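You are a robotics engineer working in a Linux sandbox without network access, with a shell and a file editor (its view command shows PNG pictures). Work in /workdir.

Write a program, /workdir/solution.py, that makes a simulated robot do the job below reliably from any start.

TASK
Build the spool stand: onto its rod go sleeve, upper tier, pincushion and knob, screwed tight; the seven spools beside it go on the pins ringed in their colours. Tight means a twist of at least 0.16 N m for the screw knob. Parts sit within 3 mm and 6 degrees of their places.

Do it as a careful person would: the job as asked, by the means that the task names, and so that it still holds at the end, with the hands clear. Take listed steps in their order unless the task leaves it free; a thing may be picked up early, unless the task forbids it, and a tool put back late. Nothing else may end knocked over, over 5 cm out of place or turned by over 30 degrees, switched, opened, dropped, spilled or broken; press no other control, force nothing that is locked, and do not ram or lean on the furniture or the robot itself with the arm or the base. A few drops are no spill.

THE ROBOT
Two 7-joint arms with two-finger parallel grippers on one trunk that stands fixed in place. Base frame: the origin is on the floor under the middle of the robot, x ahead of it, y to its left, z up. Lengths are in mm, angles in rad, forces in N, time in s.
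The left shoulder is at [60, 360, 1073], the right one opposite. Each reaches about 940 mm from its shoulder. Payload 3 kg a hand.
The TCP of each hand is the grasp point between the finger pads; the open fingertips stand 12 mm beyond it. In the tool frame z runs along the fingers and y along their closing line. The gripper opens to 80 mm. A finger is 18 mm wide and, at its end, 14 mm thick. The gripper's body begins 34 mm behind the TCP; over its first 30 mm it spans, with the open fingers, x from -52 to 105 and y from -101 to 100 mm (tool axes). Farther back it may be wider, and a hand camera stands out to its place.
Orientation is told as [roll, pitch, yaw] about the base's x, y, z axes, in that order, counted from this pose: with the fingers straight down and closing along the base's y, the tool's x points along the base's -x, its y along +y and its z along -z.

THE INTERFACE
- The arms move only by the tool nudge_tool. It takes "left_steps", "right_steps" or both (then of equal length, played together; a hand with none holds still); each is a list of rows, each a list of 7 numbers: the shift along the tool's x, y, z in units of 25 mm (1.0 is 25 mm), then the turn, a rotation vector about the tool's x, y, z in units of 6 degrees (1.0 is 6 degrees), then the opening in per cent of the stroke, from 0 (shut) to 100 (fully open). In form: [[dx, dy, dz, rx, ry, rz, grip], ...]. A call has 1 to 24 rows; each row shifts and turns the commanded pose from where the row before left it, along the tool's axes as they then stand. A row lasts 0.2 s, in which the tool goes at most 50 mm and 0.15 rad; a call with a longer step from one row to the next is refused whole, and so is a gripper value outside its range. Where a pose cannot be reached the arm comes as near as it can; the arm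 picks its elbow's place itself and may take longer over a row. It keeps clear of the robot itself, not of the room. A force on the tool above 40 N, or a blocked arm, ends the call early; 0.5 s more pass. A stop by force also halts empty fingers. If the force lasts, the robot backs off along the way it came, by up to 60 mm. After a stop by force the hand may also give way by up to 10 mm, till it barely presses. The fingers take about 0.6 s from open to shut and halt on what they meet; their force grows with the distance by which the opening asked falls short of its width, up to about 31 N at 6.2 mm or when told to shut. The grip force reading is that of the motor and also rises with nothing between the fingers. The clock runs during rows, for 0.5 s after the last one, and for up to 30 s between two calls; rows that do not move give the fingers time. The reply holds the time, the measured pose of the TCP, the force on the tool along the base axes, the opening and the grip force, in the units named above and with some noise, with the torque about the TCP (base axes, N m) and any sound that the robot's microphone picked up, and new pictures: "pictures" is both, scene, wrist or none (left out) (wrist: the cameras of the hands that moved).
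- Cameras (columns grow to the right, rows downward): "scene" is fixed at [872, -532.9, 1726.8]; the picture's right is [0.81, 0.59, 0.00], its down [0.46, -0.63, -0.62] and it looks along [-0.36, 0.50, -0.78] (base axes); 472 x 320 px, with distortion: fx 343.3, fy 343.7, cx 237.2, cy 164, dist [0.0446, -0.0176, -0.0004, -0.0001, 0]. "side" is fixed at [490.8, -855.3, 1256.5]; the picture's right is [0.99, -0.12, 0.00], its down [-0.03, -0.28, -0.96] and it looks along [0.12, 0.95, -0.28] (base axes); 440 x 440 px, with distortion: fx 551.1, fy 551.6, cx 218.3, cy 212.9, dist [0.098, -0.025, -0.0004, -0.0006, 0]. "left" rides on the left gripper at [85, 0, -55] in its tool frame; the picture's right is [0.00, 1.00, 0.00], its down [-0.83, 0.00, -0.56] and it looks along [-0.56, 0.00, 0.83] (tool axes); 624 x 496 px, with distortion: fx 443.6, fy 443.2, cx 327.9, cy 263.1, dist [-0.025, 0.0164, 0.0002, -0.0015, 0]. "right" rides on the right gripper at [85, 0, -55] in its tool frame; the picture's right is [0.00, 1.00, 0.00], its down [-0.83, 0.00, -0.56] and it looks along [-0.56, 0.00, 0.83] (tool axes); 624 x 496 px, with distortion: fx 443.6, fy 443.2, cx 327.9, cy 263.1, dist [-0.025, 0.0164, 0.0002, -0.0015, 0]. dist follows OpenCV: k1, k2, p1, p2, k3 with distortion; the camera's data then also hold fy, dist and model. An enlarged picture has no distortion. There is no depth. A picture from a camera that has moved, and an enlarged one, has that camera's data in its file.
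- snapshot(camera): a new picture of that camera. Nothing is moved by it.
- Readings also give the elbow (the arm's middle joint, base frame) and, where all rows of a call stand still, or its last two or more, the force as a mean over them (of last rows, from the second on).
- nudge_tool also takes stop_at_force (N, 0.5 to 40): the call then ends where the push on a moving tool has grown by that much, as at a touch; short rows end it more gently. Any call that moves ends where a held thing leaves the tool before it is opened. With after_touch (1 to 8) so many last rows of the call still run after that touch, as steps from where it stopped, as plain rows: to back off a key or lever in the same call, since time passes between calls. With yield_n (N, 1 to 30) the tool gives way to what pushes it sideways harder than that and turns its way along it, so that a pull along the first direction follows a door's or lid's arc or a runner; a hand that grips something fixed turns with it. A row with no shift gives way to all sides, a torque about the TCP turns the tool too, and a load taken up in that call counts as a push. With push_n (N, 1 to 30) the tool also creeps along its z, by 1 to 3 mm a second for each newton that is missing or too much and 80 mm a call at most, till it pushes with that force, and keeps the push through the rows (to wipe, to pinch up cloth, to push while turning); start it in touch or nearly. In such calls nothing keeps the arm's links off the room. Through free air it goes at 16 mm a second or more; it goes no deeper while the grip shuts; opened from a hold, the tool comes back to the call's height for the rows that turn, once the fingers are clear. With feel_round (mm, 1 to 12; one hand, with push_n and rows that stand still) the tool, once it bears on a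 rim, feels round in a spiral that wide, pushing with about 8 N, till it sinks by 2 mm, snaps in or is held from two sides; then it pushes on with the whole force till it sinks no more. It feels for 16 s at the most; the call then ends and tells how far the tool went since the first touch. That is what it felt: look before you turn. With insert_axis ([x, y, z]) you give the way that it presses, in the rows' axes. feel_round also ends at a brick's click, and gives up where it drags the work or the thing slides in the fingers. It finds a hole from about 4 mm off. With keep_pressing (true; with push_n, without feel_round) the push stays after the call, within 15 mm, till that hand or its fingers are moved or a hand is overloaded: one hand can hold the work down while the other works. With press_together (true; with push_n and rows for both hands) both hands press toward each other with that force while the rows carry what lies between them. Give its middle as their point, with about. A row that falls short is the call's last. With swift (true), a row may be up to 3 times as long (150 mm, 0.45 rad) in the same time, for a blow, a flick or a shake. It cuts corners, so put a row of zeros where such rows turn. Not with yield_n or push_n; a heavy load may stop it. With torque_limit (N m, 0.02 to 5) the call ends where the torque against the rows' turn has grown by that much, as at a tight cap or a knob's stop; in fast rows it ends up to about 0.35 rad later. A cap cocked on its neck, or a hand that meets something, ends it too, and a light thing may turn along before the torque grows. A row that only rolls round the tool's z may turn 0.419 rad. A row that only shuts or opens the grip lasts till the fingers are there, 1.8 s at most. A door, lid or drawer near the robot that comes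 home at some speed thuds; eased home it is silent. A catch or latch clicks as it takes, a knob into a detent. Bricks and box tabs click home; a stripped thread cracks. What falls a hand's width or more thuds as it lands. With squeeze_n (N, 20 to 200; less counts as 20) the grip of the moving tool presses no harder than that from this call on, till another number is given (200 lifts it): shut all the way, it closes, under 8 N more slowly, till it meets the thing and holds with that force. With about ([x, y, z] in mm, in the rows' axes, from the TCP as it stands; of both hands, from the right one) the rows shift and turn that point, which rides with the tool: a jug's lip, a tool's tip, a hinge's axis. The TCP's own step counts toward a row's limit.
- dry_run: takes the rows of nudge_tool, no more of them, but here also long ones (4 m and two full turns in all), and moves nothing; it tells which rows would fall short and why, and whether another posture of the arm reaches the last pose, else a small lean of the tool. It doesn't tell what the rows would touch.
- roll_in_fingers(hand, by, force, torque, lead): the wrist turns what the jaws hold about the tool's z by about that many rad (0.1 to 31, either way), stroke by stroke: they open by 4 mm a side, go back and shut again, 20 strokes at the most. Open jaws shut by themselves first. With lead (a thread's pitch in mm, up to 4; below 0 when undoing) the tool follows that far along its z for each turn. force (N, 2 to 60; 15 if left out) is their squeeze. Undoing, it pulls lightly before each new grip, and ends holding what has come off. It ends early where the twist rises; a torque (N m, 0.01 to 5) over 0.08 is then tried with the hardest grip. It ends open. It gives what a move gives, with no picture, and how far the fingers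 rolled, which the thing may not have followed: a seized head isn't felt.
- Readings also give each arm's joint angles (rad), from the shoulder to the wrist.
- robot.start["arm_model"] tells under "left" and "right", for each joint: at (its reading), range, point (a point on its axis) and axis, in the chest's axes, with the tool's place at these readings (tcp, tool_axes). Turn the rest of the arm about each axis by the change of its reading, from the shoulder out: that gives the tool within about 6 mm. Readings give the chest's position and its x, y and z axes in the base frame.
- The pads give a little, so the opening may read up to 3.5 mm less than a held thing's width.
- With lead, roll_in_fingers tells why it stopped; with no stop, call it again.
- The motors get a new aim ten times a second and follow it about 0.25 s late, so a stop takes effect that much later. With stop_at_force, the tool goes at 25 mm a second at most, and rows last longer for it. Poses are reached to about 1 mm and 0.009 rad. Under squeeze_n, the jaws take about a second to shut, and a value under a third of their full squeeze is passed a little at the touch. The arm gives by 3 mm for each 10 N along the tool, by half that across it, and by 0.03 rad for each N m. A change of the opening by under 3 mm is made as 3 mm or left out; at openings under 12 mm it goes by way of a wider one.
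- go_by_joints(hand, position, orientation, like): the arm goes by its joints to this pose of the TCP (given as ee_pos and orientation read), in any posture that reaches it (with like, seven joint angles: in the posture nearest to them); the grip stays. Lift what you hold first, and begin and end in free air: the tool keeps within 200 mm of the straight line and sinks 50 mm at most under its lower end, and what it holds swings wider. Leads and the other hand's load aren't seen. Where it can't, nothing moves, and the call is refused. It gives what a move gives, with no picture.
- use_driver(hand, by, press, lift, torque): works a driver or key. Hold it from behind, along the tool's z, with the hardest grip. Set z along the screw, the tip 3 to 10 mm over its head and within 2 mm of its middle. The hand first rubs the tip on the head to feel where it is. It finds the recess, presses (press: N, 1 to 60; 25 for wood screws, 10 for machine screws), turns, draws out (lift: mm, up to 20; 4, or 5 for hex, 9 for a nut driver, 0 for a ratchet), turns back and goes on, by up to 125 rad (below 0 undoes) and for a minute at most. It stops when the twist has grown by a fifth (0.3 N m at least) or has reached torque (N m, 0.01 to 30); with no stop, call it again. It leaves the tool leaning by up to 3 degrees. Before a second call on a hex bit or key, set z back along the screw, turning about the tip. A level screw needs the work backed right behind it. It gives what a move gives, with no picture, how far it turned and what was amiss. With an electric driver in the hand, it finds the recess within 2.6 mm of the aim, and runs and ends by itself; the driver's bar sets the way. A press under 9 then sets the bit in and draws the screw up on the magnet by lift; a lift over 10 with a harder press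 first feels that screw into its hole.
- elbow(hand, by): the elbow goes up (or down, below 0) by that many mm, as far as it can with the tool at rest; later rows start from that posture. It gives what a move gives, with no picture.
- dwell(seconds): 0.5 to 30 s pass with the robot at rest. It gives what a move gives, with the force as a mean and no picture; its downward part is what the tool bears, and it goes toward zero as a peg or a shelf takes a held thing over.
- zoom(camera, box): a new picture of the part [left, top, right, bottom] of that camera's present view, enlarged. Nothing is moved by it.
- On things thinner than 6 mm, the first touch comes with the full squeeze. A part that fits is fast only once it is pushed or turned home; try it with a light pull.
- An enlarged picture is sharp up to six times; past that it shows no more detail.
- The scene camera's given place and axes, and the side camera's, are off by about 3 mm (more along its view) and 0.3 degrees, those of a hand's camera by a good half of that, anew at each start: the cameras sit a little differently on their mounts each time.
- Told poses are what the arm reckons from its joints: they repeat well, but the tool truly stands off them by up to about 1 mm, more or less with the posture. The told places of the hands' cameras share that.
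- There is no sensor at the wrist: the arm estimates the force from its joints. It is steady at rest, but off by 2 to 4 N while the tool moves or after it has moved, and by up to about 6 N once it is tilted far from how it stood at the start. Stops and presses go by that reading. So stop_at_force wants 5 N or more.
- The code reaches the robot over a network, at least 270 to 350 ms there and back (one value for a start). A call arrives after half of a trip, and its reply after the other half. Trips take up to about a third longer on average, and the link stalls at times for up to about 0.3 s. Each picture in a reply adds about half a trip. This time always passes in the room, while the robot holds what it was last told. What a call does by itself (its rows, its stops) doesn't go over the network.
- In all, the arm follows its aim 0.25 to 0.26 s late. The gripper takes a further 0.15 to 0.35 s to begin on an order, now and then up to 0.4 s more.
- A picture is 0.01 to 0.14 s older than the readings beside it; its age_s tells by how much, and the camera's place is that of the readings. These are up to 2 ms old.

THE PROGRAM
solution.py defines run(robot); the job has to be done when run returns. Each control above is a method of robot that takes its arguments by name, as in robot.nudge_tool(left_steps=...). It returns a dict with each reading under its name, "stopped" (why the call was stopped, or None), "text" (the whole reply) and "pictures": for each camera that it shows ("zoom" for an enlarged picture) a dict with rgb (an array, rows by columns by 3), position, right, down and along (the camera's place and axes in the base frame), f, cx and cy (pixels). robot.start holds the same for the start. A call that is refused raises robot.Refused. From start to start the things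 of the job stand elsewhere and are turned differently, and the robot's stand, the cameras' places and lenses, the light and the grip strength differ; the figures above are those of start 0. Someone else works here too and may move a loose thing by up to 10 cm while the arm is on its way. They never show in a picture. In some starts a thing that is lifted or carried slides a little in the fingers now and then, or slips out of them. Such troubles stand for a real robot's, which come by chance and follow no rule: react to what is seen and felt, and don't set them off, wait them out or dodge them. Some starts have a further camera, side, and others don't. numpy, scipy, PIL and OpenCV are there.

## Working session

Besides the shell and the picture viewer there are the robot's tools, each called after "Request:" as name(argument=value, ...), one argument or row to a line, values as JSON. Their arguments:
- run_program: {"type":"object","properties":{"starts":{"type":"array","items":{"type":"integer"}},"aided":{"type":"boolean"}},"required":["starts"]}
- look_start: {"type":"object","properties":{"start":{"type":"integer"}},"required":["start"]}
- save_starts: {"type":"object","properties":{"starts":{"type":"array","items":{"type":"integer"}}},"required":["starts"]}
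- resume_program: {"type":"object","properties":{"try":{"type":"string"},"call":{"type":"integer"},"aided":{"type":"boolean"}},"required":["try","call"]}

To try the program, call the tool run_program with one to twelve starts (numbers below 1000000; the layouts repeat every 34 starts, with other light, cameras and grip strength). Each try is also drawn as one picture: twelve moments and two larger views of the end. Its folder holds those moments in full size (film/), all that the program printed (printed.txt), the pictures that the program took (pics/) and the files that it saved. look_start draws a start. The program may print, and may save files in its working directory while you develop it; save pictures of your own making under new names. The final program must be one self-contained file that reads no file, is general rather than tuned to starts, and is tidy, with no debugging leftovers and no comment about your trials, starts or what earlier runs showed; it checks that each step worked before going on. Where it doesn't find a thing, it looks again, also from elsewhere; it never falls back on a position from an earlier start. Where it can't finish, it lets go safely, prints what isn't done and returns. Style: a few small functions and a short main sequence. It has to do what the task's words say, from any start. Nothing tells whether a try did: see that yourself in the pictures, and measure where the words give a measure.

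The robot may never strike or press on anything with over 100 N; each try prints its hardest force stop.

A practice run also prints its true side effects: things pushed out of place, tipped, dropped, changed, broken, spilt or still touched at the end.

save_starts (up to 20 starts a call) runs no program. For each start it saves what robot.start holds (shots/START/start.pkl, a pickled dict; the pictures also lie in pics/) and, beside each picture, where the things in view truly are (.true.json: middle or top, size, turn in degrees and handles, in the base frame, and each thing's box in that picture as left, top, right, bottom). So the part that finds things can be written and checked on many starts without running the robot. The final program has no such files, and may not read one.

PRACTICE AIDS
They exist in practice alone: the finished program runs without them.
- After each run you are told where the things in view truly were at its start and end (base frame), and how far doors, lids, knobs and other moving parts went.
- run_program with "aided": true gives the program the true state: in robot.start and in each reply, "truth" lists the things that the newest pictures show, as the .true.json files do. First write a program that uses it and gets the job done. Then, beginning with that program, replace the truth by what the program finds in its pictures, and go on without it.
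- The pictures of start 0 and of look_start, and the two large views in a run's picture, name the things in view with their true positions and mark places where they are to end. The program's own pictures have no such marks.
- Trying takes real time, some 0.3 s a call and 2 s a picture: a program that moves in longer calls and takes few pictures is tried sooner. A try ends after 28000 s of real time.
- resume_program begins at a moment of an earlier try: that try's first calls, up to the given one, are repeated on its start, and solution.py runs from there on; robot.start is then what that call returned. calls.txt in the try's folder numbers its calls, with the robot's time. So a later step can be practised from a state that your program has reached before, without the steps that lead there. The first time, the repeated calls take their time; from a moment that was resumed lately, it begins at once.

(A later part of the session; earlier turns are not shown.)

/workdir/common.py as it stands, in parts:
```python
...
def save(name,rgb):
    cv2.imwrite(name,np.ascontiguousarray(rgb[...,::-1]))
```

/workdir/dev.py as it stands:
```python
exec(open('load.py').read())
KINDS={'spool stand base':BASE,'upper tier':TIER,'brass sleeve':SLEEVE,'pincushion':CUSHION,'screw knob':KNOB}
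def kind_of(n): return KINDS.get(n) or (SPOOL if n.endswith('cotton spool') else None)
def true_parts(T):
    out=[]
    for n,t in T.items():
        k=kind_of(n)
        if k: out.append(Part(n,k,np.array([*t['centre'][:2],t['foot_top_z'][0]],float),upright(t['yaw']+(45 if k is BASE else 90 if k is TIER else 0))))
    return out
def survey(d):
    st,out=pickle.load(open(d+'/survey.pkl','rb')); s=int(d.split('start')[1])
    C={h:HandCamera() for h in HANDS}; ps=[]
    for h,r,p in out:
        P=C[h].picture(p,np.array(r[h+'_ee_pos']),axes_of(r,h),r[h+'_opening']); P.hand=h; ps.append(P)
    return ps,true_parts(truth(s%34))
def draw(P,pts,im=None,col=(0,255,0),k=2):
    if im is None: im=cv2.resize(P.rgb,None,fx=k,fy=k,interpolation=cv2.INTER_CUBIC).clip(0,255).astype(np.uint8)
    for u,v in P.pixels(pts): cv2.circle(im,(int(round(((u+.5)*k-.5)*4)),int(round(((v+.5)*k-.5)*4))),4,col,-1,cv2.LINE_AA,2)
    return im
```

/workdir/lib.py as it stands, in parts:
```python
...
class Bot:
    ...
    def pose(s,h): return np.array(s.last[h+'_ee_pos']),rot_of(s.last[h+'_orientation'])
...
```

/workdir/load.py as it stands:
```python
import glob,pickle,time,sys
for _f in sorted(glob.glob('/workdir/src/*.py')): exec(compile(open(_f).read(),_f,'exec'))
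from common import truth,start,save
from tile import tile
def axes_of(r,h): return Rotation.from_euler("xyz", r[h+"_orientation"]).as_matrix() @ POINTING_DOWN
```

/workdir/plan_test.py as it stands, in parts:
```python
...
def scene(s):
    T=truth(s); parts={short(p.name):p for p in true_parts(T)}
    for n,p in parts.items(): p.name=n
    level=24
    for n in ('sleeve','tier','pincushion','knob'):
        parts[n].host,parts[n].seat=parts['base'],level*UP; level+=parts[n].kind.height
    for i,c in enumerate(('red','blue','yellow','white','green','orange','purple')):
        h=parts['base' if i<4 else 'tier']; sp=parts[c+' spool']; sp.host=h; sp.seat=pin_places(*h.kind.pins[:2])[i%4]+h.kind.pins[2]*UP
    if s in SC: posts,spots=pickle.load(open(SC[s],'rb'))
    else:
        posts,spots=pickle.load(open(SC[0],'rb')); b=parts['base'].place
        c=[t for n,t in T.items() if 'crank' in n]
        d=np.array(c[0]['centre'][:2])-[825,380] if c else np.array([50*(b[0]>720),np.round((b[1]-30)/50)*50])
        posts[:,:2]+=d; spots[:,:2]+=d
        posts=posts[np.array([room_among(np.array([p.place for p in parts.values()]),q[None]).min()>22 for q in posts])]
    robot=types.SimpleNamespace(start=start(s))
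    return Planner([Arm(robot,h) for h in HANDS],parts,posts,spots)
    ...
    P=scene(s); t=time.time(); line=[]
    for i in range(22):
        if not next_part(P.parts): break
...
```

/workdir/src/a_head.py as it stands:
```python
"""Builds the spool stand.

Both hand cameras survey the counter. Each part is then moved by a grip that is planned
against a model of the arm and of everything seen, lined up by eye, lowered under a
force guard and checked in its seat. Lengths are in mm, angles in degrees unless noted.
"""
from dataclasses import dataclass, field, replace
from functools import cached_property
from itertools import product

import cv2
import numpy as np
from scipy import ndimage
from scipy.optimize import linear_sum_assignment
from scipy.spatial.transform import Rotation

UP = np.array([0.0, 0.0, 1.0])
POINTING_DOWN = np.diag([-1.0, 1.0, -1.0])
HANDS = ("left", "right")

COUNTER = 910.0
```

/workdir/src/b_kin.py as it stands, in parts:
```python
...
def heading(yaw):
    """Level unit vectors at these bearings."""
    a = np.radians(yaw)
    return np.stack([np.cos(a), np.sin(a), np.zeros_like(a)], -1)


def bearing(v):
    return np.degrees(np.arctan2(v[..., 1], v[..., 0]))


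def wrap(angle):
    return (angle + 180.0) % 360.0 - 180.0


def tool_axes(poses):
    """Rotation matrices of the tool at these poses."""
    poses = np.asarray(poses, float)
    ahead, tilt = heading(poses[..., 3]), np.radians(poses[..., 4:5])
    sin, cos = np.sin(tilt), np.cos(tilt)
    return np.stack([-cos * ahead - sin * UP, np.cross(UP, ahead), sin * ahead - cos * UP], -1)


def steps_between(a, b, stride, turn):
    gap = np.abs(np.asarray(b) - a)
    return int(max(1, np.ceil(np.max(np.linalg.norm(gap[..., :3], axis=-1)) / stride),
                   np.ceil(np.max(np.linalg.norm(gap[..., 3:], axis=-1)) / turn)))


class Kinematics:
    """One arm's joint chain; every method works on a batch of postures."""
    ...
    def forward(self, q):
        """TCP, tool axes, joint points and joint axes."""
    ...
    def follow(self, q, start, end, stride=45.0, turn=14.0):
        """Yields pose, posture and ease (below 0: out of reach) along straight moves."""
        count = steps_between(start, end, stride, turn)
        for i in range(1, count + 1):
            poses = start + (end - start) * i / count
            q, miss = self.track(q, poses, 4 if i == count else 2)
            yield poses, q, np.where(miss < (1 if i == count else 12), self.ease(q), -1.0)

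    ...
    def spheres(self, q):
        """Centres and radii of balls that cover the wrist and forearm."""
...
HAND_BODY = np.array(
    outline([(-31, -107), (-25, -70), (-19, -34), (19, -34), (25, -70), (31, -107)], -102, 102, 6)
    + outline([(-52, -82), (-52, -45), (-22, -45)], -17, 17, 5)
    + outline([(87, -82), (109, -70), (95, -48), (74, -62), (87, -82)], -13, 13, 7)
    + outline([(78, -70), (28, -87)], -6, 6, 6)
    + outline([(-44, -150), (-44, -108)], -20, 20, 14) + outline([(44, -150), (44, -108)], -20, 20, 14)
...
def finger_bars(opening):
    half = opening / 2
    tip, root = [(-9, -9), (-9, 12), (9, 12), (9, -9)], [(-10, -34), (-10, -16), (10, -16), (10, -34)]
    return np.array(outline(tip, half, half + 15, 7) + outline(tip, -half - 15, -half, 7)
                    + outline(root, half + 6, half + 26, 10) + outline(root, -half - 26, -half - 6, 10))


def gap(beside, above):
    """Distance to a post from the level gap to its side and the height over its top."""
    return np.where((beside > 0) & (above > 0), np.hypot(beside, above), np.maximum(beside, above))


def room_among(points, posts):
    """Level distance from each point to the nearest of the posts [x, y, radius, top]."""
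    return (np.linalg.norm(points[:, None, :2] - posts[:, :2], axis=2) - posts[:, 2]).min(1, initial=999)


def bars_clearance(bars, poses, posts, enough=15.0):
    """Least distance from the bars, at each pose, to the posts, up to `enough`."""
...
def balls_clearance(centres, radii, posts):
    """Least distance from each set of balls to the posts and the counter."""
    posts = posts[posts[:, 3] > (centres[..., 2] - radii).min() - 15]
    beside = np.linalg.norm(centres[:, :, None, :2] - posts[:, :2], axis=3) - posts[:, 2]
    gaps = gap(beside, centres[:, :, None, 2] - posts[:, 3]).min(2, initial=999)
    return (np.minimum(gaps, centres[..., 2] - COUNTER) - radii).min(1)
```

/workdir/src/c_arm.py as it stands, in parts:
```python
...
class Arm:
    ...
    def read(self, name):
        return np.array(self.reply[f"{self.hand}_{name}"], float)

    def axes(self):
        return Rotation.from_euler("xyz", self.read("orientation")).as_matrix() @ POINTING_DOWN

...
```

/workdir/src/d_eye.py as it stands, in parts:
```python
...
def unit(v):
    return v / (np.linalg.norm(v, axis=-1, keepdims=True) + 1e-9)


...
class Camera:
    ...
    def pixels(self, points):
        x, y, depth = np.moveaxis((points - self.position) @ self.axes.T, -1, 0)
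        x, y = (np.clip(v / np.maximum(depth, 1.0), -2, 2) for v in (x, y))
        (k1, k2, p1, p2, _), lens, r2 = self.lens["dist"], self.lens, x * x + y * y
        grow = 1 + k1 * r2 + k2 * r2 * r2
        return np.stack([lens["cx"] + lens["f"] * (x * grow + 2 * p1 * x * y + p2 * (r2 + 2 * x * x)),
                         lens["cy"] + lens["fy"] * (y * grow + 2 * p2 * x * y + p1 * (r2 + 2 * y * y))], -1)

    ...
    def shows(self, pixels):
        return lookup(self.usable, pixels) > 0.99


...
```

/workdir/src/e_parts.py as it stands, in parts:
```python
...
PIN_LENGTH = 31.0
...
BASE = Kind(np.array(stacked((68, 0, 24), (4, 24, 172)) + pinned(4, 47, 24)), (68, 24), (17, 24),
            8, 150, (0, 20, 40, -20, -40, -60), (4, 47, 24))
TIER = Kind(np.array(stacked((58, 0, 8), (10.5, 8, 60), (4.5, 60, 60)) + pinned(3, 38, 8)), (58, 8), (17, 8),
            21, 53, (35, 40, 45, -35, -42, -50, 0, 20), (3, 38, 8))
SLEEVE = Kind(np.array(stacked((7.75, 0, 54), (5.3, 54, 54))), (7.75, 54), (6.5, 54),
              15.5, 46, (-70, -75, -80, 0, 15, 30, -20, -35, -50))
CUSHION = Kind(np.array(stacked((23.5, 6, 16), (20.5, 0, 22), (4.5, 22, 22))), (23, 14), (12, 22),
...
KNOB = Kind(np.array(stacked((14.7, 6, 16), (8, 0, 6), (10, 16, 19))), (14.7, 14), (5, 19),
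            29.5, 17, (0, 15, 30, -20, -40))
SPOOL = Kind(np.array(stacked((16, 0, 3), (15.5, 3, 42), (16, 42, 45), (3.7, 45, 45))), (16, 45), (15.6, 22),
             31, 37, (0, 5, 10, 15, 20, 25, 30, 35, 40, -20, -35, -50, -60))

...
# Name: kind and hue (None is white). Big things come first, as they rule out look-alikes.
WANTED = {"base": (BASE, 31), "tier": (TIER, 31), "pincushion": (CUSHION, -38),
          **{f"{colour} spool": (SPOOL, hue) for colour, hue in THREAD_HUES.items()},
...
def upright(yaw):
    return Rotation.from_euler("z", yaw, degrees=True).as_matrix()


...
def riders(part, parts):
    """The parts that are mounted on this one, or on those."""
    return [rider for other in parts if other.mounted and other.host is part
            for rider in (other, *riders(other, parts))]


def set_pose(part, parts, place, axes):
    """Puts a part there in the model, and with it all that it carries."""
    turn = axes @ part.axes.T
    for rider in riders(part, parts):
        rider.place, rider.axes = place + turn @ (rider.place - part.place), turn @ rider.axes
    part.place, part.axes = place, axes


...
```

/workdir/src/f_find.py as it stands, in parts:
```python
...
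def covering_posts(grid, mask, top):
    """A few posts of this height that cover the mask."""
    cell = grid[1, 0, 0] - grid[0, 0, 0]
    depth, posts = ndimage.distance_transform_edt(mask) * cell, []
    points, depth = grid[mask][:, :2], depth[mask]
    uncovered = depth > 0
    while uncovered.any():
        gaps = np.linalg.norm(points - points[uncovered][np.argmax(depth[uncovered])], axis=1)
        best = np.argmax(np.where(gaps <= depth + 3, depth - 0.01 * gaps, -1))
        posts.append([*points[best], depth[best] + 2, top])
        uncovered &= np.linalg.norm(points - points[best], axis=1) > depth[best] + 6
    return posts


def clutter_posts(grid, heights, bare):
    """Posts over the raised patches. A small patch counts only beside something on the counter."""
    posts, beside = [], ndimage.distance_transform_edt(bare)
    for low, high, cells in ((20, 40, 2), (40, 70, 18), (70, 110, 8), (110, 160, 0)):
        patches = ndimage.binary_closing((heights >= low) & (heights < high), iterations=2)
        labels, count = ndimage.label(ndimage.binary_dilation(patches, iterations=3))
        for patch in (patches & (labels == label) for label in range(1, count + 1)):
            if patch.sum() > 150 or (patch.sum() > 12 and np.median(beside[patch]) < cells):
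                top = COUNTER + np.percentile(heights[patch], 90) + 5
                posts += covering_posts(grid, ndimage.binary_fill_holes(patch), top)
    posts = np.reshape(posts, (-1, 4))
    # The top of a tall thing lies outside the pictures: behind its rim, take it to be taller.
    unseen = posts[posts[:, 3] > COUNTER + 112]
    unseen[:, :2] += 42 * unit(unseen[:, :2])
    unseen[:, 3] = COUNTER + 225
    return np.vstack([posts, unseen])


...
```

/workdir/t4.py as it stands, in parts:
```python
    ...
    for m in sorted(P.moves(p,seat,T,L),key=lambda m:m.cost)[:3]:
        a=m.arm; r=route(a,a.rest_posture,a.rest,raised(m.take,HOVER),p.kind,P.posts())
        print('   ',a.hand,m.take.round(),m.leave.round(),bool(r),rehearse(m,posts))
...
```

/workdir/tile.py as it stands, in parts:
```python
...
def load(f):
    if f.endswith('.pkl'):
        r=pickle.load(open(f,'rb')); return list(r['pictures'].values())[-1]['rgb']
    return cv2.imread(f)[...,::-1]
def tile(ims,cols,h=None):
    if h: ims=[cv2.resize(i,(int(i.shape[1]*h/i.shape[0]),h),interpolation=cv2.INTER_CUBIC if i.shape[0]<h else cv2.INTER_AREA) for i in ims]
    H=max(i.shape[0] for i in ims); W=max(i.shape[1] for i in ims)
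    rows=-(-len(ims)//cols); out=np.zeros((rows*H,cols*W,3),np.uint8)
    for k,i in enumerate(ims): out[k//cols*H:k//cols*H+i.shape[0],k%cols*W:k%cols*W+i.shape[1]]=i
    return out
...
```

View /workdir/v/a.png

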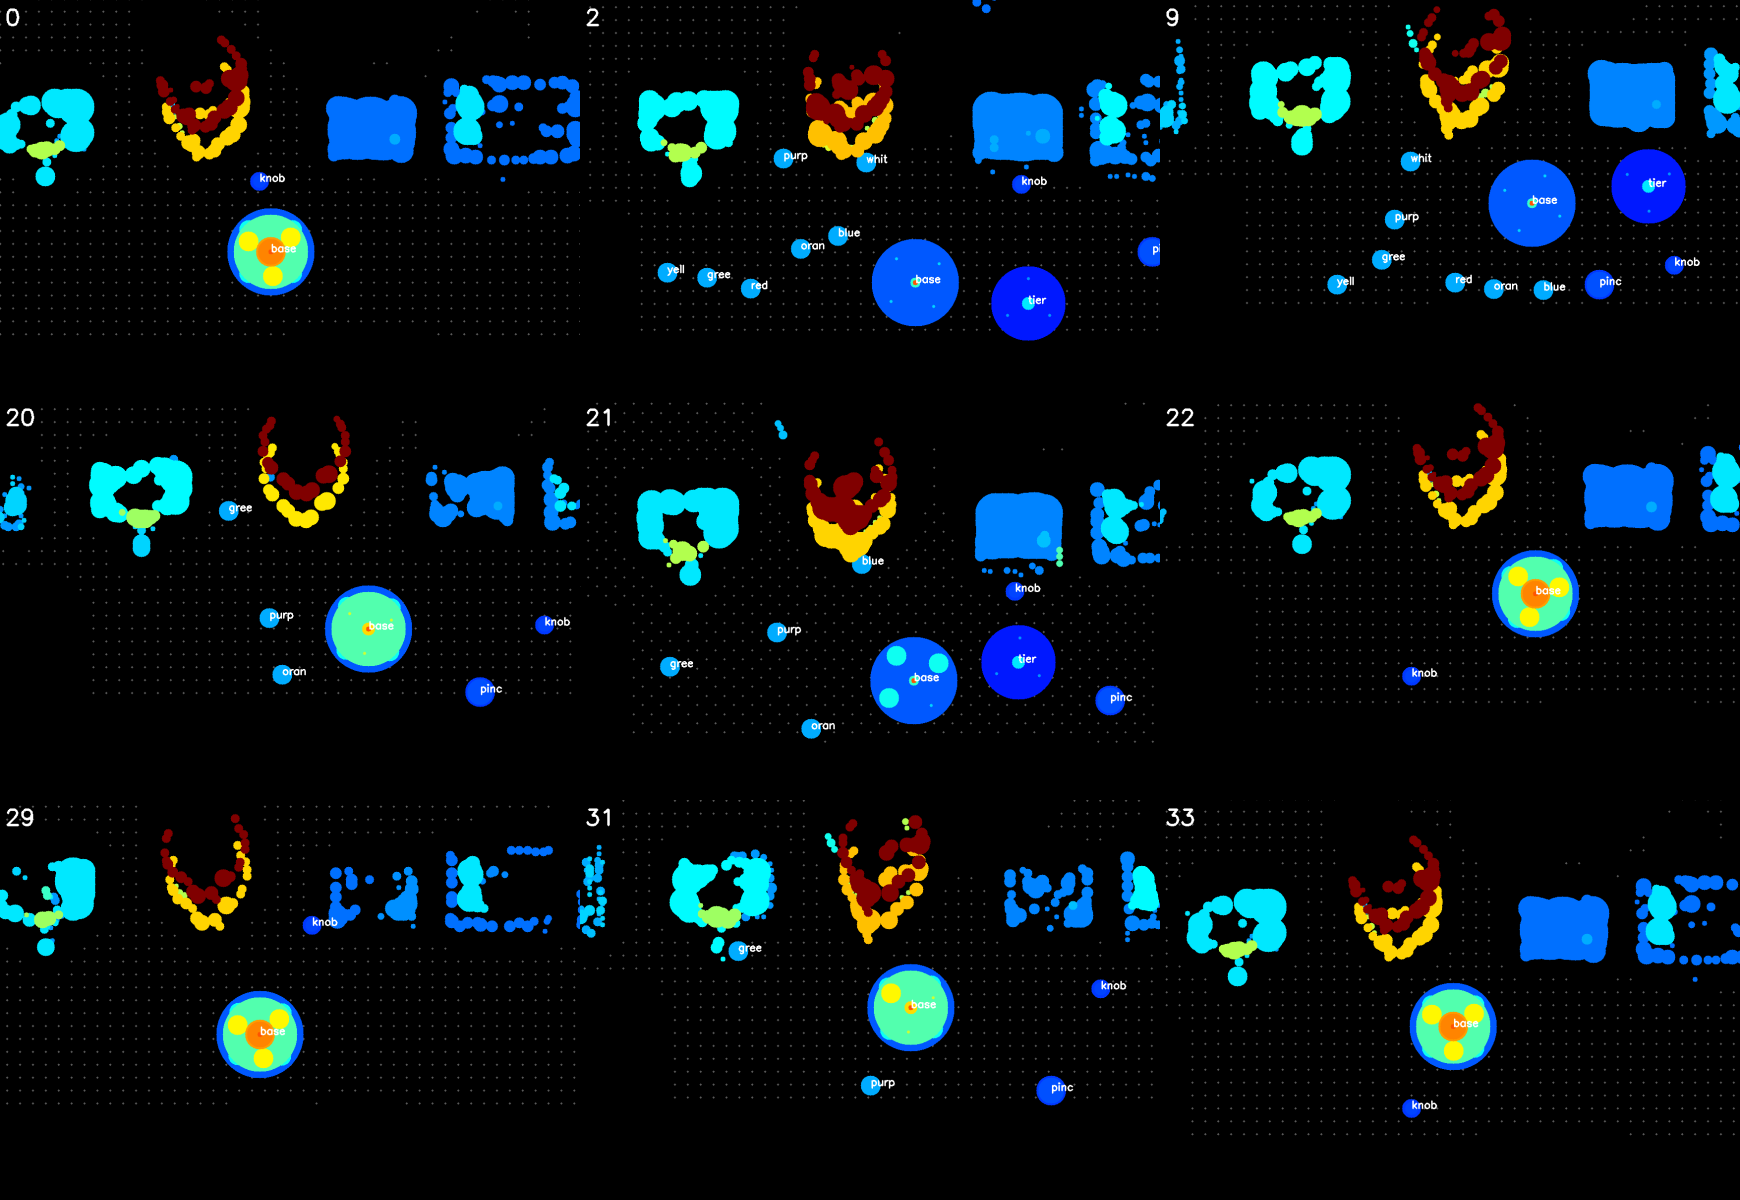

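```bash
cd /workdir && cat > t5.py <<'E'
exec(open('dev.py').read())
ims=[]
for d,pt in (('010_start2',(828,6)),('010_start20',(908,95)),('010_start21',(575,593)),('010_start29',(886,-34)),('010_start31',(846,204)),('010_start16',None)):
    ps,tr=survey('runs/'+d)
    if pt is None: pt=max((p for p in tr if p.kind is SPOOL),key=lambda p:p.place[0]).place[:2]; print(pt)
    c=np.array([*pt,950.])
    vs=[P for P in ps if P.shows(P.pixels(c[None]))[0]]
    vs.sort(key=lambda P:np.linalg.norm(P.position-c))
    for P in vs[:2]:
        u,v=P.pixels(c).round().astype(int); im=np.pad(P.rgb,((150,150),(150,150),(0,0)))[v+150-130:v+150+70,u+150-130:u+150+130]
        im=cv2.resize(im.clip(0,255).astype(np.uint8),None,fx=1.6,fy=1.6,interpolation=cv2.INTER_CUBIC); cv2.putText(im,d[9:],(5,30),0,1,(255,255,0),2); ims.append(im)
save('v/a.png',tile(ims,4,320))
E
python t5.py
```

```text
[834. 241.]
```

View /workdir/v/a.png

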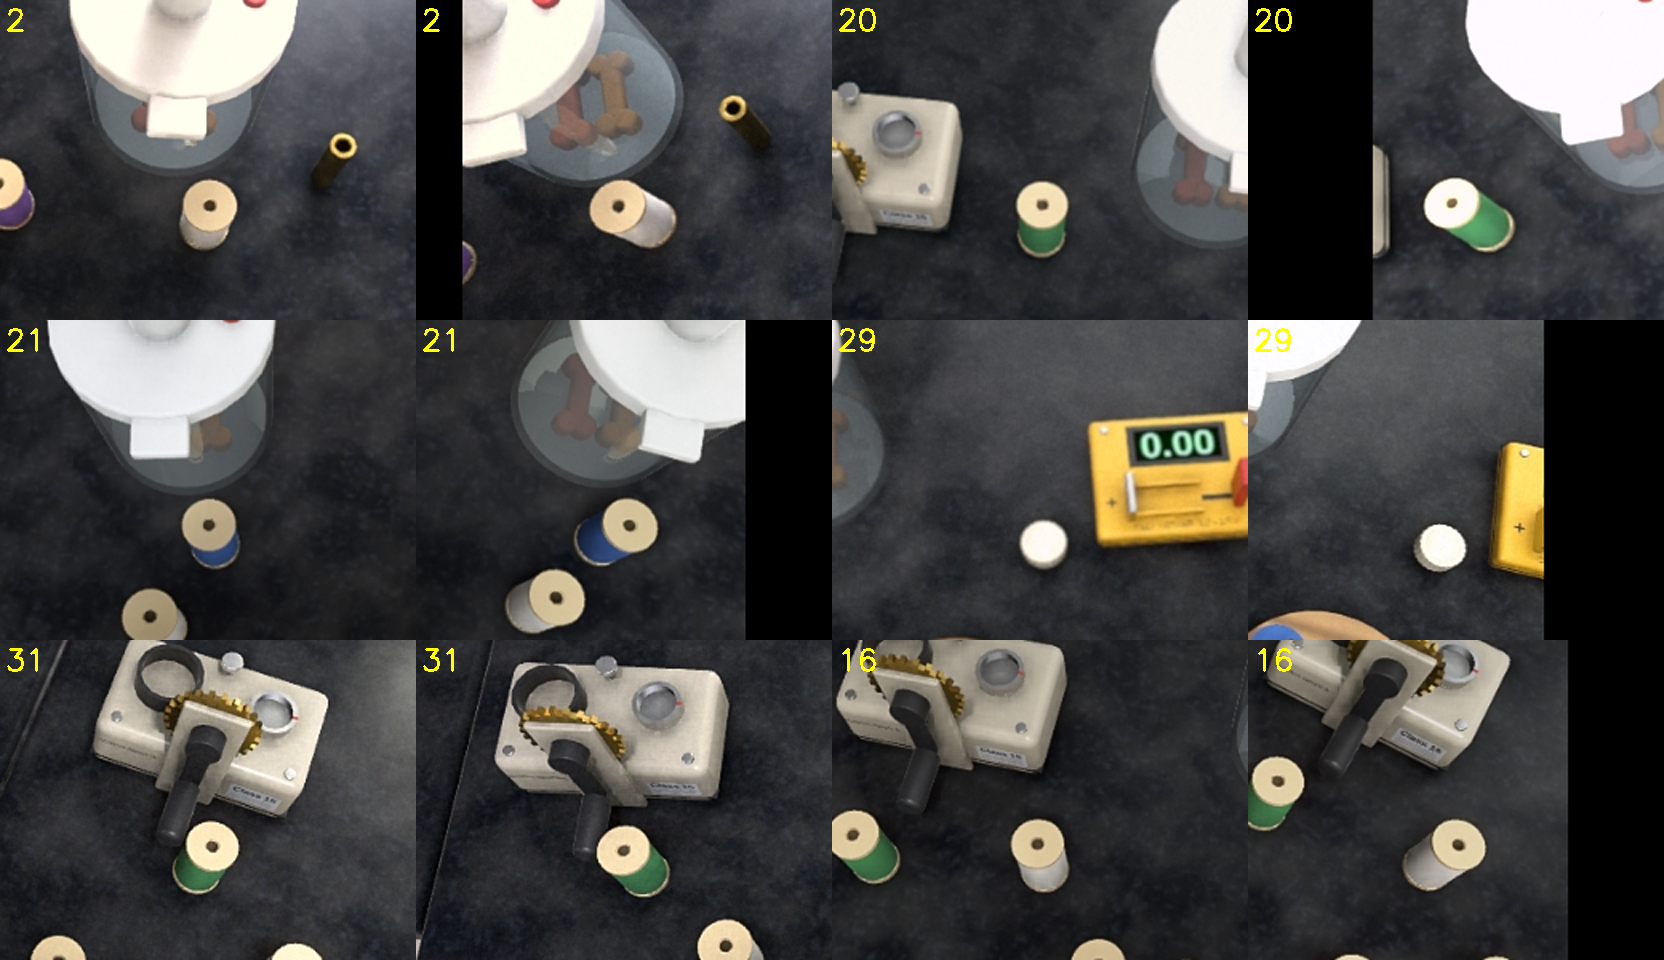

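```bash
cd /workdir && cat > t6.py <<'E'
exec(open('dev.py').read())
for d in ('011_start36','011_start43','011_start55','011_start58','011_start64','011_start65'):
    st,out=pickle.load(open('runs/'+d+'/survey.pkl','rb')); o=[]
    for h,r,p in out:
        k=Kinematics(st['arm_model'][h],np.array(st['chest position'])); q=np.array([r[h+'_joint angles']])
        o.append('%.1f/%.2f'%(np.linalg.norm(k.forward(q)[0][0]-r[h+'_ee_pos']),q[0,3]))
    print(d,' '.join(o))
print(st['arm_model']['left']['range'], list(r))
E
python t6.py; cat runs/008_start8/calls.txt | head -40
```

```text
011_start36 0.9/2.45 0.6/2.20 0.5/2.23 1.0/1.91 0.5/2.62 0.3/2.45 1.0/2.44 0.4/2.19 0.5/2.22 1.3/1.91 1.5/1.99
011_start43 0.8/2.48 0.9/2.25 0.7/2.28 0.5/1.97 0.2/2.05 0.2/2.58 0.6/2.40 0.4/2.40 0.8/2.14 1.1/2.18 0.6/1.84
011_start55 0.3/2.75 1.1/2.76 0.4/2.68 0.5/2.60 0.6/2.54 0.4/2.37 1.1/2.36 0.8/2.11 0.6/2.14 0.7/1.83 0.6/2.06
011_start58 0.9/2.55 0.8/2.34 0.7/2.35 0.4/2.08 0.7/2.13 1.1/1.77 0.6/2.52 0.8/2.31 1.1/2.33 1.6/2.04 0.4/2.10
011_start64 0.4/2.38 0.6/2.10 0.4/2.15 0.7/1.80 0.6/2.66 1.0/2.53 0.9/2.50 0.7/2.29 0.6/2.30 0.8/2.01 0.3/2.08
011_start65 0.8/2.50 1.4/2.27 0.5/2.29 0.5/1.98 1.0/2.06 0.3/2.58 0.4/2.39 0.6/2.39 0.9/2.13 1.1/2.17 0.2/1.83
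[[-2.86234, 2.86234], [-1.72788, 1.72788], [-2.86234, 2.86234], [0.10472, 3.03687], [-2.86234, 2.86234], [-0.57596, 3.12414], [-3.64774, 2.07694]] ['stopped', 'text', 'time_s', 'left_ee_pos', 'left_orientation', 'left_contact_force', 'left_ft_torque', 'left_opening', 'left_grip_force', 'left_joint angles', 'left_elbow', 'right_ee_pos', 'right_orientation', 'right_contact_force', 'right_ft_torque', 'right_opening', 'right_grip_force', 'right_joint angles', 'right_elbow', "right joints allow a turn about the tool's z of", 'chest position', 'chest axes']
1 2.1 s nudge_tool
2 3.7 s nudge_tool
3 4.1 s snapshot
4 6.1 s nudge_tool
5 8.0 s nudge_tool
6 10.0 s nudge_tool
7 12.3 s nudge_tool
8 14.0 s nudge_tool
9 15.0 s nudge_tool
10 16.9 s nudge_tool
11 17.4 s zoom
12 82.3 s roll_in_fingers
13 82.7 s snapshot
14 83.2 s zoom
15 147.9 s roll_in_fingers
16 148.2 s snapshot
17 148.7 s zoom
18 221.5 s roll_in_fingers
19 221.8 s snapshot
20 222.3 s zoom
21 251.3 s roll_in_fingers
22 251.6 s snapshot
23 252.1 s zoom
24 254.9 s nudge_tool
```

```bash
cd /workdir && cat > src/g_plan.py <<'E'


# ---------------------------------------------------------------- planning single moves

HOVER = 55.0       # height over a grip from which the hand looks, comes down and leaves
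PLAY = 9.0         # how much wider than a part the fingers open
MARGIN = 10.0      # room that is kept on the way between two places
BASE_SHIFT = 40.0
TRUNK = np.array([[0.0, 0.0, 200.0, 1250.0]])


def moved(poses, up=0.0, back=0.0):
    """The poses raised, and drawn back on the level against the way that the fingers point."""
    way = up * UP - back * np.sign(poses[..., 4:5]) * heading(poses[..., 3])
    return poses + way @ np.eye(3, 5)


def posts_of(parts):
    posts = [np.zeros((0, 4))]
    for part in parts:
        shape = part.kind.shape[part.kind.shape[:, 4] > part.kind.shape[:, 3]]
        tops = part.place + shape[:, [0, 1, 4]] @ part.axes.T
        posts.append(np.column_stack([tops[:, :2], shape[:, 2], tops[:, 2]]))
    return np.vstack(posts)


def hand_bars(kind):
    return np.vstack([HAND_BODY, finger_bars(kind.width + PLAY)])


def hang_of_hand(kind, tilts):
    """How far the lowest point of the hand lies under the TCP."""
    bars, tilts = hand_bars(kind), np.radians(tilts)[:, None]
    return (bars[:, 1] * np.cos(tilts) + bars[:, 0] * np.sin(tilts)).max(1)


def grip_offsets(kind, tilts):
    """Height of the TCP over a part's foot, and its set-back: flat grips use the fingertips."""
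    return np.maximum(kind.hold, hang_of_hand(kind, tilts) + 5), 6.0 * (np.abs(tilts) > 40)


def hand_room(poses, kind, posts, loaded=False):
    """Room at each pose around a hand that is set for this kind of part, or holds one."""
    room = bars_clearance(hand_bars(kind), poses, posts)
    if loaded:
        hold, back = grip_offsets(kind, poses[:, 4])
        feet = moved(poses, -hold[:, None], -back[:, None])
        beside = np.linalg.norm(feet[:, None, :2] - posts[:, :2], axis=2) - posts[:, 2] - kind.radius
        room = np.minimum(room, gap(beside, feet[:, 2:3] - posts[:, 3]).min(1))
    return room


def arm_room(arm, q, posts):
    return balls_clearance(*arm.kin.spheres(q), np.vstack([posts, TRUNK]))


def route(arm, q, start, goal, kind, posts, loaded=False):
    """The lowest clear way up, across and down to the goal: its waypoints and the last posture."""
    def exits(pose, level):
        inward, rise = unit((arm.kin.shoulder - pose[:3]) * [1, 1, 0]) @ np.eye(3, 5), level - pose[2]
        return [[pose, moved(pose, min(first, rise)), moved(pose, rise) + back * inward]
                for first, back in ((rise, 0), (0, 70), (40, 70), (0, 150))]
    levels = max(start[2], goal[2]) + np.array([0, 25, 55, 95, 145, 205])
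    ways = np.array([out + back[::-1] for level in levels for out, back in product(exits(start, level), exits(goal, level))])
    ways = ways[np.argsort(np.linalg.norm(np.diff(ways[..., :3], axis=1), axis=2).sum(1) + ways[:, 2, 2])]

    def is_clear(way, margin):
        poses = np.vstack([np.linspace(a, b, steps_between(a, b, 6, 3) + 1) for a, b in zip(way[1:4], way[2:5])])
        return all(hand_room(some, kind, posts, loaded).min() > margin for some in (poses[::8], poses))

    for margin, batch in product((MARGIN, MARGIN / 2), np.split(ways, [6, 30])):
        batch = batch[[is_clear(way, margin) for way in batch]]
        postures, sound = np.tile(q, (len(batch), 1)), np.ones(len(batch), bool)
        for leg in range(5 if len(batch) else 0):
            for _, postures, ease in arm.kin.follow(postures, batch[:, leg], batch[:, leg + 1], 30, 10):
                sound &= (ease > 0) & (arm_room(arm, postures, posts) > margin * (0 < leg < 4))
        if sound.any():
            return batch[sound][0, 1:], postures[sound][0]
    return None


@dataclass
class Site:
    """A place where a part is taken or left."""
    foot: np.ndarray
    rise: float = HOVER       # the part comes and goes by a point so far above
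    back: float = 0.0         # and so far toward the wrist
    host: Part = None
    turn: float = None        # by how much the part should be turned on its way here

    def over(self, poses):
        return moved(poses, self.rise, self.back)


def stances(arm, kind, site, posts, own=()):
    """The grips of a part at this site that the arm reaches with room to spare, and their costs."""
    screwed = kind is KNOB and site.host
    yaw, tilt = np.array(list(product(np.arange(-255.0, 256.0, 7.5), (0,) if screwed else kind.tilts))).T
    hold, back = grip_offsets(kind, tilt)
    poses = moved(np.column_stack([np.tile(site.foot, (len(yaw), 1)), yaw, tilt]), hold[:, None], back[:, None])
    poses = poses[(np.linalg.norm(poses[:, :3] - 200 * tool_axes(poses)[..., 2] - arm.kin.shoulder, axis=1) < 830)
                  & ((site.back == 0) | (np.abs(tilt) >= 20))]
    room = hand_room(poses, kind, posts)
    if site.back:
        room = np.minimum(room, hand_room(moved(poses, site.rise / 2, site.back), kind, posts, True))
    keep = ((room.min(initial=99) if screwed else room) > 2.5) & (hand_room(poses, kind, posts_of(own)) > 1.5)
    poses, room = poses[keep], room[keep]
    if not len(poses):
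        return poses, room
    q, ease = np.tile(arm.rest_posture, (len(poses), 1)), 9.0
    for start, end in ((arm.rest, site.over(poses)), (site.over(poses), poses)):
        for _, q, spare in arm.kin.follow(q, start, end):
            ease = np.minimum(ease, spare)
    room = np.minimum(room, arm_room(arm, q, posts) - 2)
    cost = (np.maximum(14 - room, 0) ** 2 / 10 + 12 * np.maximum(0.4 - ease, 0) + np.abs(poses[:, 3]) / 200
            + np.abs(poses[:, 4]) / 40 + (poses[:, 4] < 0))
    keep = (room > 2.5) & (ease > 0.12)
    return poses[keep], cost[keep]


@dataclass
class Move:
    arm: Arm
    part: Part
    source: Site
    target: Site
    take: np.ndarray
    leave: np.ndarray
    cost: float


def pairings(part, target, takes, leaves):
    """For each tilt the cheapest pair of grips; a steady tilt keeps the part upright."""
    (take, take_cost), (leave, leave_cost) = takes, leaves
    turn = leave[:, 3] - take[:, 3:4]
    cost = take_cost[:, None] + leave_cost + np.abs(turn) / 200
    if target.turn is not None:
        cost += (wrap(3 * (turn - target.turn)) / 60) ** 2 if part.kind is TIER else (turn - target.turn) ** 2
    for tilt in np.intersect1d(take[:, 4], leave[:, 4]):
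        costs = np.where((take[:, 4:] == tilt) & (leave[:, 4] == tilt), cost, np.inf)
        i, j = np.unravel_index(np.argmin(costs), costs.shape)
        if costs[i, j] < 50:
            yield take[i], leave[j], costs[i, j]


def rehearse(move, posts):
    """Whether there is a way from rest to the part and on to its new site."""
    arm, kind, over_part = move.arm, move.part.kind, move.source.over(move.take)
    there = route(arm, arm.rest_posture, arm.rest, over_part, kind, np.vstack([posts, posts_of([move.part])]))
    return bool(there and route(arm, there[1], over_part, move.target.over(move.leave), kind, posts, True))
E
cat > src/h_order.py <<'E'


# ---------------------------------------------------------------- choosing the next move

def seat_of(part):
    """Where a part belongs. The tier is turned so that one of its pins faces the robot."""
    foot = part.host.place + part.host.axes @ part.seat
    turn = bearing(-foot) - bearing(part.axes[:, 0]) if part.kind is TIER else None
    length = PIN_LENGTH if part.kind is SPOOL else BASE.height - part.seat[2]
    return Site(foot, length + MARGIN + 2, host=part.host, turn=turn)


def next_part(parts):
    """The part whose turn it is: the tier covers the lower pins, and far pins come first."""
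    def spools(host):
        return sorted((part for part in parts.values() if part.kind is SPOOL and part.host is parts[host]),
                      key=lambda spool: -np.linalg.norm(seat_of(spool).foot))
    order = [parts["sleeve"], *spools("base"), parts["tier"], *spools("tier"), parts["pincushion"], parts["knob"]]
    return next((part for part in order if not part.mounted), None)


def outlook(parts, clutter, base_site=None):
    """Builds the stand in thought: for each loose part its seat, and what is in the way by then."""
    parts, ahead = {name: replace(part) for name, part in parts.items()}, {}
    for part in parts.values():
        part.host = part.host and parts[part.host.name]
    base = parts["base"]
    if base_site:
        set_pose(base, parts.values(), base_site.foot, upright(base_site.turn) @ base.axes)
    while part := next_part(parts):
        seat = seat_of(part)
        ahead[part.name] = seat, np.vstack([clutter, posts_of([base, *riders(base, parts.values())])])
        part.place, part.axes, part.mounted = seat.foot, upright(seat.turn or 0) @ part.axes, True
    return ahead


def cheapest(grips):
    return min(costs.min(initial=np.inf) for _, costs in grips)


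class Planner:
    """Knows the parts, the clutter and the free spots of the counter, and picks the moves."""

    def __init__(self, arms, parts, clutter, spots):
        self.arms, self.parts, self.clutter, self.spots = arms, parts, clutter, spots

    def posts(self, *left_out):
        return np.vstack([self.clutter, posts_of(part for part in self.parts.values() if part not in left_out)])

    def loose(self):
        return [part for part in self.parts.values() if part.host and not part.mounted]

    def site_of(self, part):
        """Where a part stands. From beside something tall, which may overhang, it leaves aslant."""
        tall = self.clutter[self.clutter[:, 3] > COUNTER + HOVER]
        if part.host and room_among(part.place[None], tall)[0] < part.kind.radius + MARGIN / 2:
            return Site(part.place, 35.0, 35.0)
        return Site(part.place)

    def grips(self, part, site, posts, own=()):
        return [stances(arm, part.kind, site, posts, own) for arm in self.arms]

    def takes(self, part, posts):
        return self.grips(part, self.site_of(part), posts, [part])

    def moves(self, part, target, takes, leaves):
        return [Move(arm, part, self.site_of(part), target, *pair)
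                for arm, *grips in zip(self.arms, takes, leaves) for pair in pairings(part, target, *grips)]

    def first_sound(self, moves):
        ranked = sorted(moves, key=lambda move: move.cost)[:10]
        return next((move for move in ranked if rehearse(move, self.posts(move.part))), None)

    def direct(self, part, site):
        posts = self.posts(part)
        if site.host or room_among(site.foot[None], posts)[0] > part.kind.radius + MARGIN:
            return self.first_sound(self.moves(part, site, self.takes(part, posts), self.grips(part, site, posts)))
        return None

    def free_spots(self, part):
        """Spots for a part, the roomiest and nearest to the robot first, well apart."""
        room = np.minimum(self.spots[:, 2], room_among(self.spots, self.posts())) - part.kind.radius
        merit = np.where(room > 22, np.minimum(room, 60) - 0.2 * np.linalg.norm(self.spots[:, :2], axis=1), -np.inf)
        while np.isfinite(merit.max(initial=-np.inf)):
            spot = self.spots[np.argmax(merit), :2]
            merit[np.linalg.norm(self.spots[:, :2] - spot, axis=1) < 55] = -np.inf
            yield np.array([*spot, COUNTER])

    def park(self, part, in_the_way=lambda part: False):
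        """A move to a free spot from which the part can go on to its seat."""
        posts, (seat, posts_then) = self.posts(part), outlook(self.parts, self.clutter)[part.name]
        takes, moves = self.takes(part, posts), []
        if cheapest(takes) == np.inf:
            return None
        leaves = self.grips(part, seat, posts if part is next_part(self.parts) else posts_then)
        for count, spot in enumerate(self.free_spots(part)):
            if count > 12 and moves or cheapest(leaves) == np.inf:
                break
            if not in_the_way(replace(part, place=spot)):
                there = self.grips(part, Site(spot), np.vstack([posts, posts_then[len(self.clutter):]]))
                onward = [move.cost for move in self.moves(part, seat, there, leaves)]
                moves += [replace(move, cost=move.cost + min(onward))
                          for move in self.moves(part, Site(spot), takes, there) if onward]
        return self.first_sound(moves)

    def clear_way(self, part, site=None, depth=2):
        """Parks a loose part that is in the way of the best grips of this one."""
        fixed = self.posts(part, *self.loose())
        takes = self.takes(part, fixed)
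        wanted = [(cost + 25, [pose]) for poses, costs in takes for pose, cost in zip(poses, costs)]
        if site:
            moves = self.moves(part, site, takes, self.grips(part, site, fixed))
            wanted += [(move.cost, [move.take, move.leave]) for move in moves]
        options = []
        for cost, poses in sorted(wanted, key=lambda want: want[0])[:60]:
            def in_the_way(other, poses=np.array(poses)):
                return hand_room(poses, part.kind, posts_of([other]), True).min() < MARGIN
            blockers = [other for other in self.loose() if other is not part and in_the_way(other)]
            options += [(cost + 8 * len(blockers), other, in_the_way) for other in blockers]
        tried = set()
        for _, other, in_the_way in sorted(options, key=lambda option: option[0]):
            if other not in tried:
                tried.add(other)
                if move := self.park(other, in_the_way) or (depth > 1 and self.clear_way(other, None, depth - 1)):
                    return move
        return None

    def near_stand(self):
        return [part for part in self.loose() if np.linalg.norm(part.place - self.parts["base"].place) < 260]

    def hardest_grip(self, base_site=None):
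        """The highest cost of a seat, or of a part beside the bare base, with the base there."""
        ahead, worst = outlook(self.parts, self.clutter, base_site), 0.0
        seats = (self.grips(self.parts[name], *ahead[name]) for name in reversed(ahead))
        for grips in chain(seats, (self.takes(part, ahead["sleeve"][1]) for part in self.near_stand()
                                   if cheapest(self.takes(part, self.clutter)) < np.inf)):
            worst = max(worst, cheapest(grips))
            if worst == np.inf:
                break
        return worst

    def shift_base(self):
        """Draws the base a little nearer where the job can't be done as it stands."""
        base = self.parts["base"]
        if self.hardest_grip() < np.inf:
            return None
        toward = [unit((arm.kin.shoulder - base.place) * [1, 1, 0]) for arm in self.arms]
        sites = [Site(base.place + BASE_SHIFT * unit(way), 5.0, turn=turn)
                 for way in (*toward, sum(toward)) for turn in (0.0, -22.5, 22.5)]
        site = min(sites, key=lambda site: self.hardest_grip(site) + abs(site.turn) / 10)
        return self.direct(base, site) or self.clear_way(base, site)

    def rescue(self):
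        """Parks a part that the growing stand would put out of reach."""
        ahead = outlook(self.parts, self.clutter)
        for part in self.near_stand():
            if part is not next_part(self.parts) and cheapest(self.takes(part, ahead[part.name][1])) == np.inf:
                if move := self.park(part) or self.clear_way(part):
                    return move
        return None

    def next_move(self):
        part = next_part(self.parts)
        seat = seat_of(part)
        return (part.kind is SLEEVE and self.shift_base() or self.rescue()
                or self.direct(part, seat) or self.park(part) or self.clear_way(part, seat))
E
python - <<'E'
p='/workdir/src/a_head.py'; s=open(p).read()
s=s.replace('import product','import chain, product')
open(p,'w').write(s)
p='/workdir/src/e_parts.py'; s=open(p).read()
s=s.replace('(0, 5, 10, 15, 20, 25, 30, 35, 40, -20, -35, -50, -60)','(0, 10, 20, 30, 40, 45, -20, -35, -50, -65, -80)')
s=s.replace('(0, 15, 30, -20, -40)','(0, 15, 25, 35, -20, -35, -50)')
s=s.replace('(-70, -75, -80, 0,','(-65, -70, -75, -80, 0,')
open(p,'w').write(s)
p='/workdir/src/f_find.py'; s=open(p).read()
s=s.replace('depth[best] + 2, top]','depth[best] - 2, top]').replace("np.percentile(heights[patch], 90) + 5","np.percentile(heights[patch], 90) + 1")
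open(p,'w').write(s)
p='/workdir/plan_test.py'; s=open(p).read()
s=s.replace("    robot=types","    posts[:,2:]-=4\n    robot=types").replace('m.site','m.target').replace('range(22)','range(18)')
open(p,'w').write(s)
p='/workdir/t4.py'; s=open(p).read()
s=s.replace('m.site','m.target').replace('raised(m.take,HOVER)','m.source.over(m.take)')
open(p,'w').write(s)
E
export OMP_NUM_THREADS=1; (timeout 570 python plan_test.py 0 2 7 9 14 16 > o1.txt 2>&1 &) ; timeout 570 python plan_test.py 20 21 22 24 29 30 31 33 > o2.txt 2>&1; sleep 5; cat o1.txt o2.txt
```

```text
0 S 43s *purp:L20(2) *knob:L15(16) slee:R-70(9) blue:L10(2) red :R10(2) yell:L10(1) whit:R45(3) tier:L45(3) gree:L0(1) oran:L0(1) purp:L30(2) pinc:R10(1) knob:L0(8)
2 S 21s slee:R-65(12) whit:L40(15) yell:R40(9) red :L10(1) blue:L30(2) tier:L45(4) gree:L0(1) purp:L10(17) oran:L30(2) pinc:R0(0) knob:R0(8)
7 S 22s slee:R-70(10) blue:R10(2) yell:L10(1) red :L10(1) whit:L30(2) tier:R45(4) oran:L0(1) gree:L0(1) purp:L30(2) pinc:L0(0) knob:R0(8)
9 S 92s *base:R20(1) slee:R-70(9) blue:R10(4) yell:L-65(7) red :R10(1) whit:L30(2) tier:R45(3) oran:R0(1) purp:L45(13) gree:L30(2) pinc:R10(1) knob:R0(9)
14 S 126s *blue:L0(1) *base:R20(1) *oran:L0(4) *base:L20(1) slee:R-70(9) red :L10(2) *whit:L0(2) whit:R10(2) blue:L10(1) yell:L30(2) tier:R45(3) oran:R30(3) purp:L0(2) gree:L30(2) pinc:L10(1) knob:R0(11)
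16 S 66s *base:L20(1) *knob:R35(18) slee:R-70(9) red :R30(3) blue:L10(2) whit:L10(1) yell:L30(2) tier:R45(4) gree:L10(15) oran:L0(2) purp:L30(2) pinc:R0(0) knob:R0(8)
20 S 24s slee:R-65(19) whit:R30(3) red :L30(5) yell:L30(2) FAIL blue spool
21 S 84s *base:L0(0) *slee:L0(12) slee:L-70(9) whit:L10(2) yell:L30(5) red :L10(9) blue:L-50(18) tier:R45(4) purp:L0(1) gree:L30(3) oran:L-80(9) pinc:L0(0) knob:L0(8)
22 g 27s slee:R-70(9) blue:R10(4) yell:L-65(14) red :R10(1) whit:L30(2) tier:R45(4) *gree:L-35(8) gree:R0(2) oran:R10(14) purp:R30(2) pinc:R10(1) knob:R0(11)
24 S 98s *base:L20(1) slee:R-70(10) yell:L45(15) whit:L45(16) blue:L10(1) red :L30(2) tier:R45(3) gree:R45(3) oran:L0(1) purp:L30(2) pinc:L10(1) *knob:R0(9) knob:L0(9)
29 S 322s *blue:L0(7) *base:L20(1) *pinc:R0(1) *base:L0(0) *oran:L0(1) *base:L0(0) slee:R-70(9) blue:L10(2) red :L-20(4) yell:L10(1) whit:L30(3) tier:R45(3) gree:L0(1) oran:L0(1) purp:L30(2) pinc:R0(0) FAIL knob
```

```bash
cd /workdir && export OMP_NUM_THREADS=1; cat o2.txt | tail -3; (timeout 500 python t4.py 20 > o1.txt 2>&1 &); python -m cProfile -s tottime plan_test.py 7 | head -22; sleep 8; cat o1.txt
```

```text
22 g 27s slee:R-70(9) blue:R10(4) yell:L-65(14) red :R10(1) whit:L30(2) tier:R45(4) *gree:L-35(8) gree:R0(2) oran:R10(14) purp:R30(2) pinc:R10(1) knob:R0(11)
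24 S 98s *base:L20(1) slee:R-70(10) yell:L45(15) whit:L45(16) blue:L10(1) red :L30(2) tier:R45(3) gree:R45(3) oran:L0(1) purp:L30(2) pinc:L10(1) *knob:R0(9) knob:L0(9)
29 S 322s *blue:L0(7) *base:L20(1) *pinc:R0(1) *base:L0(0) *oran:L0(1) *base:L0(0) slee:R-70(9) blue:L10(2) red :L-20(4) yell:L10(1) whit:L30(3) tier:R45(3) gree:L0(1) oran:L0(1) purp:L30(2) pinc:R0(0) FAIL knob
7 S 27s slee:R-70(10) blue:R10(2) yell:L10(1) red :L10(1) whit:L30(2) tier:R45(4) oran:L0(1) gree:L0(1) purp:L30(2) pinc:L0(0) knob:R0(8)
         14311949 function calls (14293668 primitive calls) in 27.372 seconds

   Ordered by: internal time

   ncalls  tottime  percall  cumtime  percall filename:lineno(function)
    14776    7.461    0.001   12.266    0.001 b_kin.py:46(forward)
    69877    3.353    0.000    3.353    0.000 {method 'reduce' of 'numpy.ufunc' objects}
     2167    2.114    0.001    2.115    0.001 b_kin.py:123(gap)
      945    1.913    0.002    6.908    0.007 b_kin.py:155(balls_clearance)
   131256    1.816    0.000    5.243    0.000 numeric.py:1556(cross)
     4305    1.386    0.000   16.814    0.004 b_kin.py:58(track)
   787536    1.194    0.000    1.875    0.000 numeric.py:1420(normalize_axis_tuple)
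     9524    1.073    0.000    1.192    0.000 _linalg.py:382(solve)
   393768    0.812    0.000    3.043    0.000 numeric.py:1482(moveaxis)
    10637    0.786    0.000    3.284    0.000 _linalg.py:2623(norm)
      963    0.654    0.001    1.439    0.001 b_kin.py:133(bars_clearance)
    42403    0.546    0.000    0.587    0.000 shape_base.py:380(stack)
   234381    0.327    0.000    0.447    0.000 _twodim_base_impl.py:176(eye)
  1575072    0.233    0.000    0.344    0.000 numeric.py:1469(<genexpr>)
2662864/2661541    0.232    0.000    0.232    0.000 {built-in method builtins.len}
    18587    0.184    0.000    0.298    0.000 function_base.py:26(linspace)
20 blue spool [ 852. -129.  910.] [693. -88. 934.] 
  takes l[] r[20:17] 
  leaves l[-80:4,-65:4,-50:3,-35:4,-20:4,10:3,20:3,30:1,40:1,45:1] r[-80:4,-65:3,-50:3,-35:4,-20:3,10:3,20:3,30:1,40:1,45:3]
    right [ 852. -129.  947.   75.   20.] [693. -88. 971.  -8.  20.] False False
```

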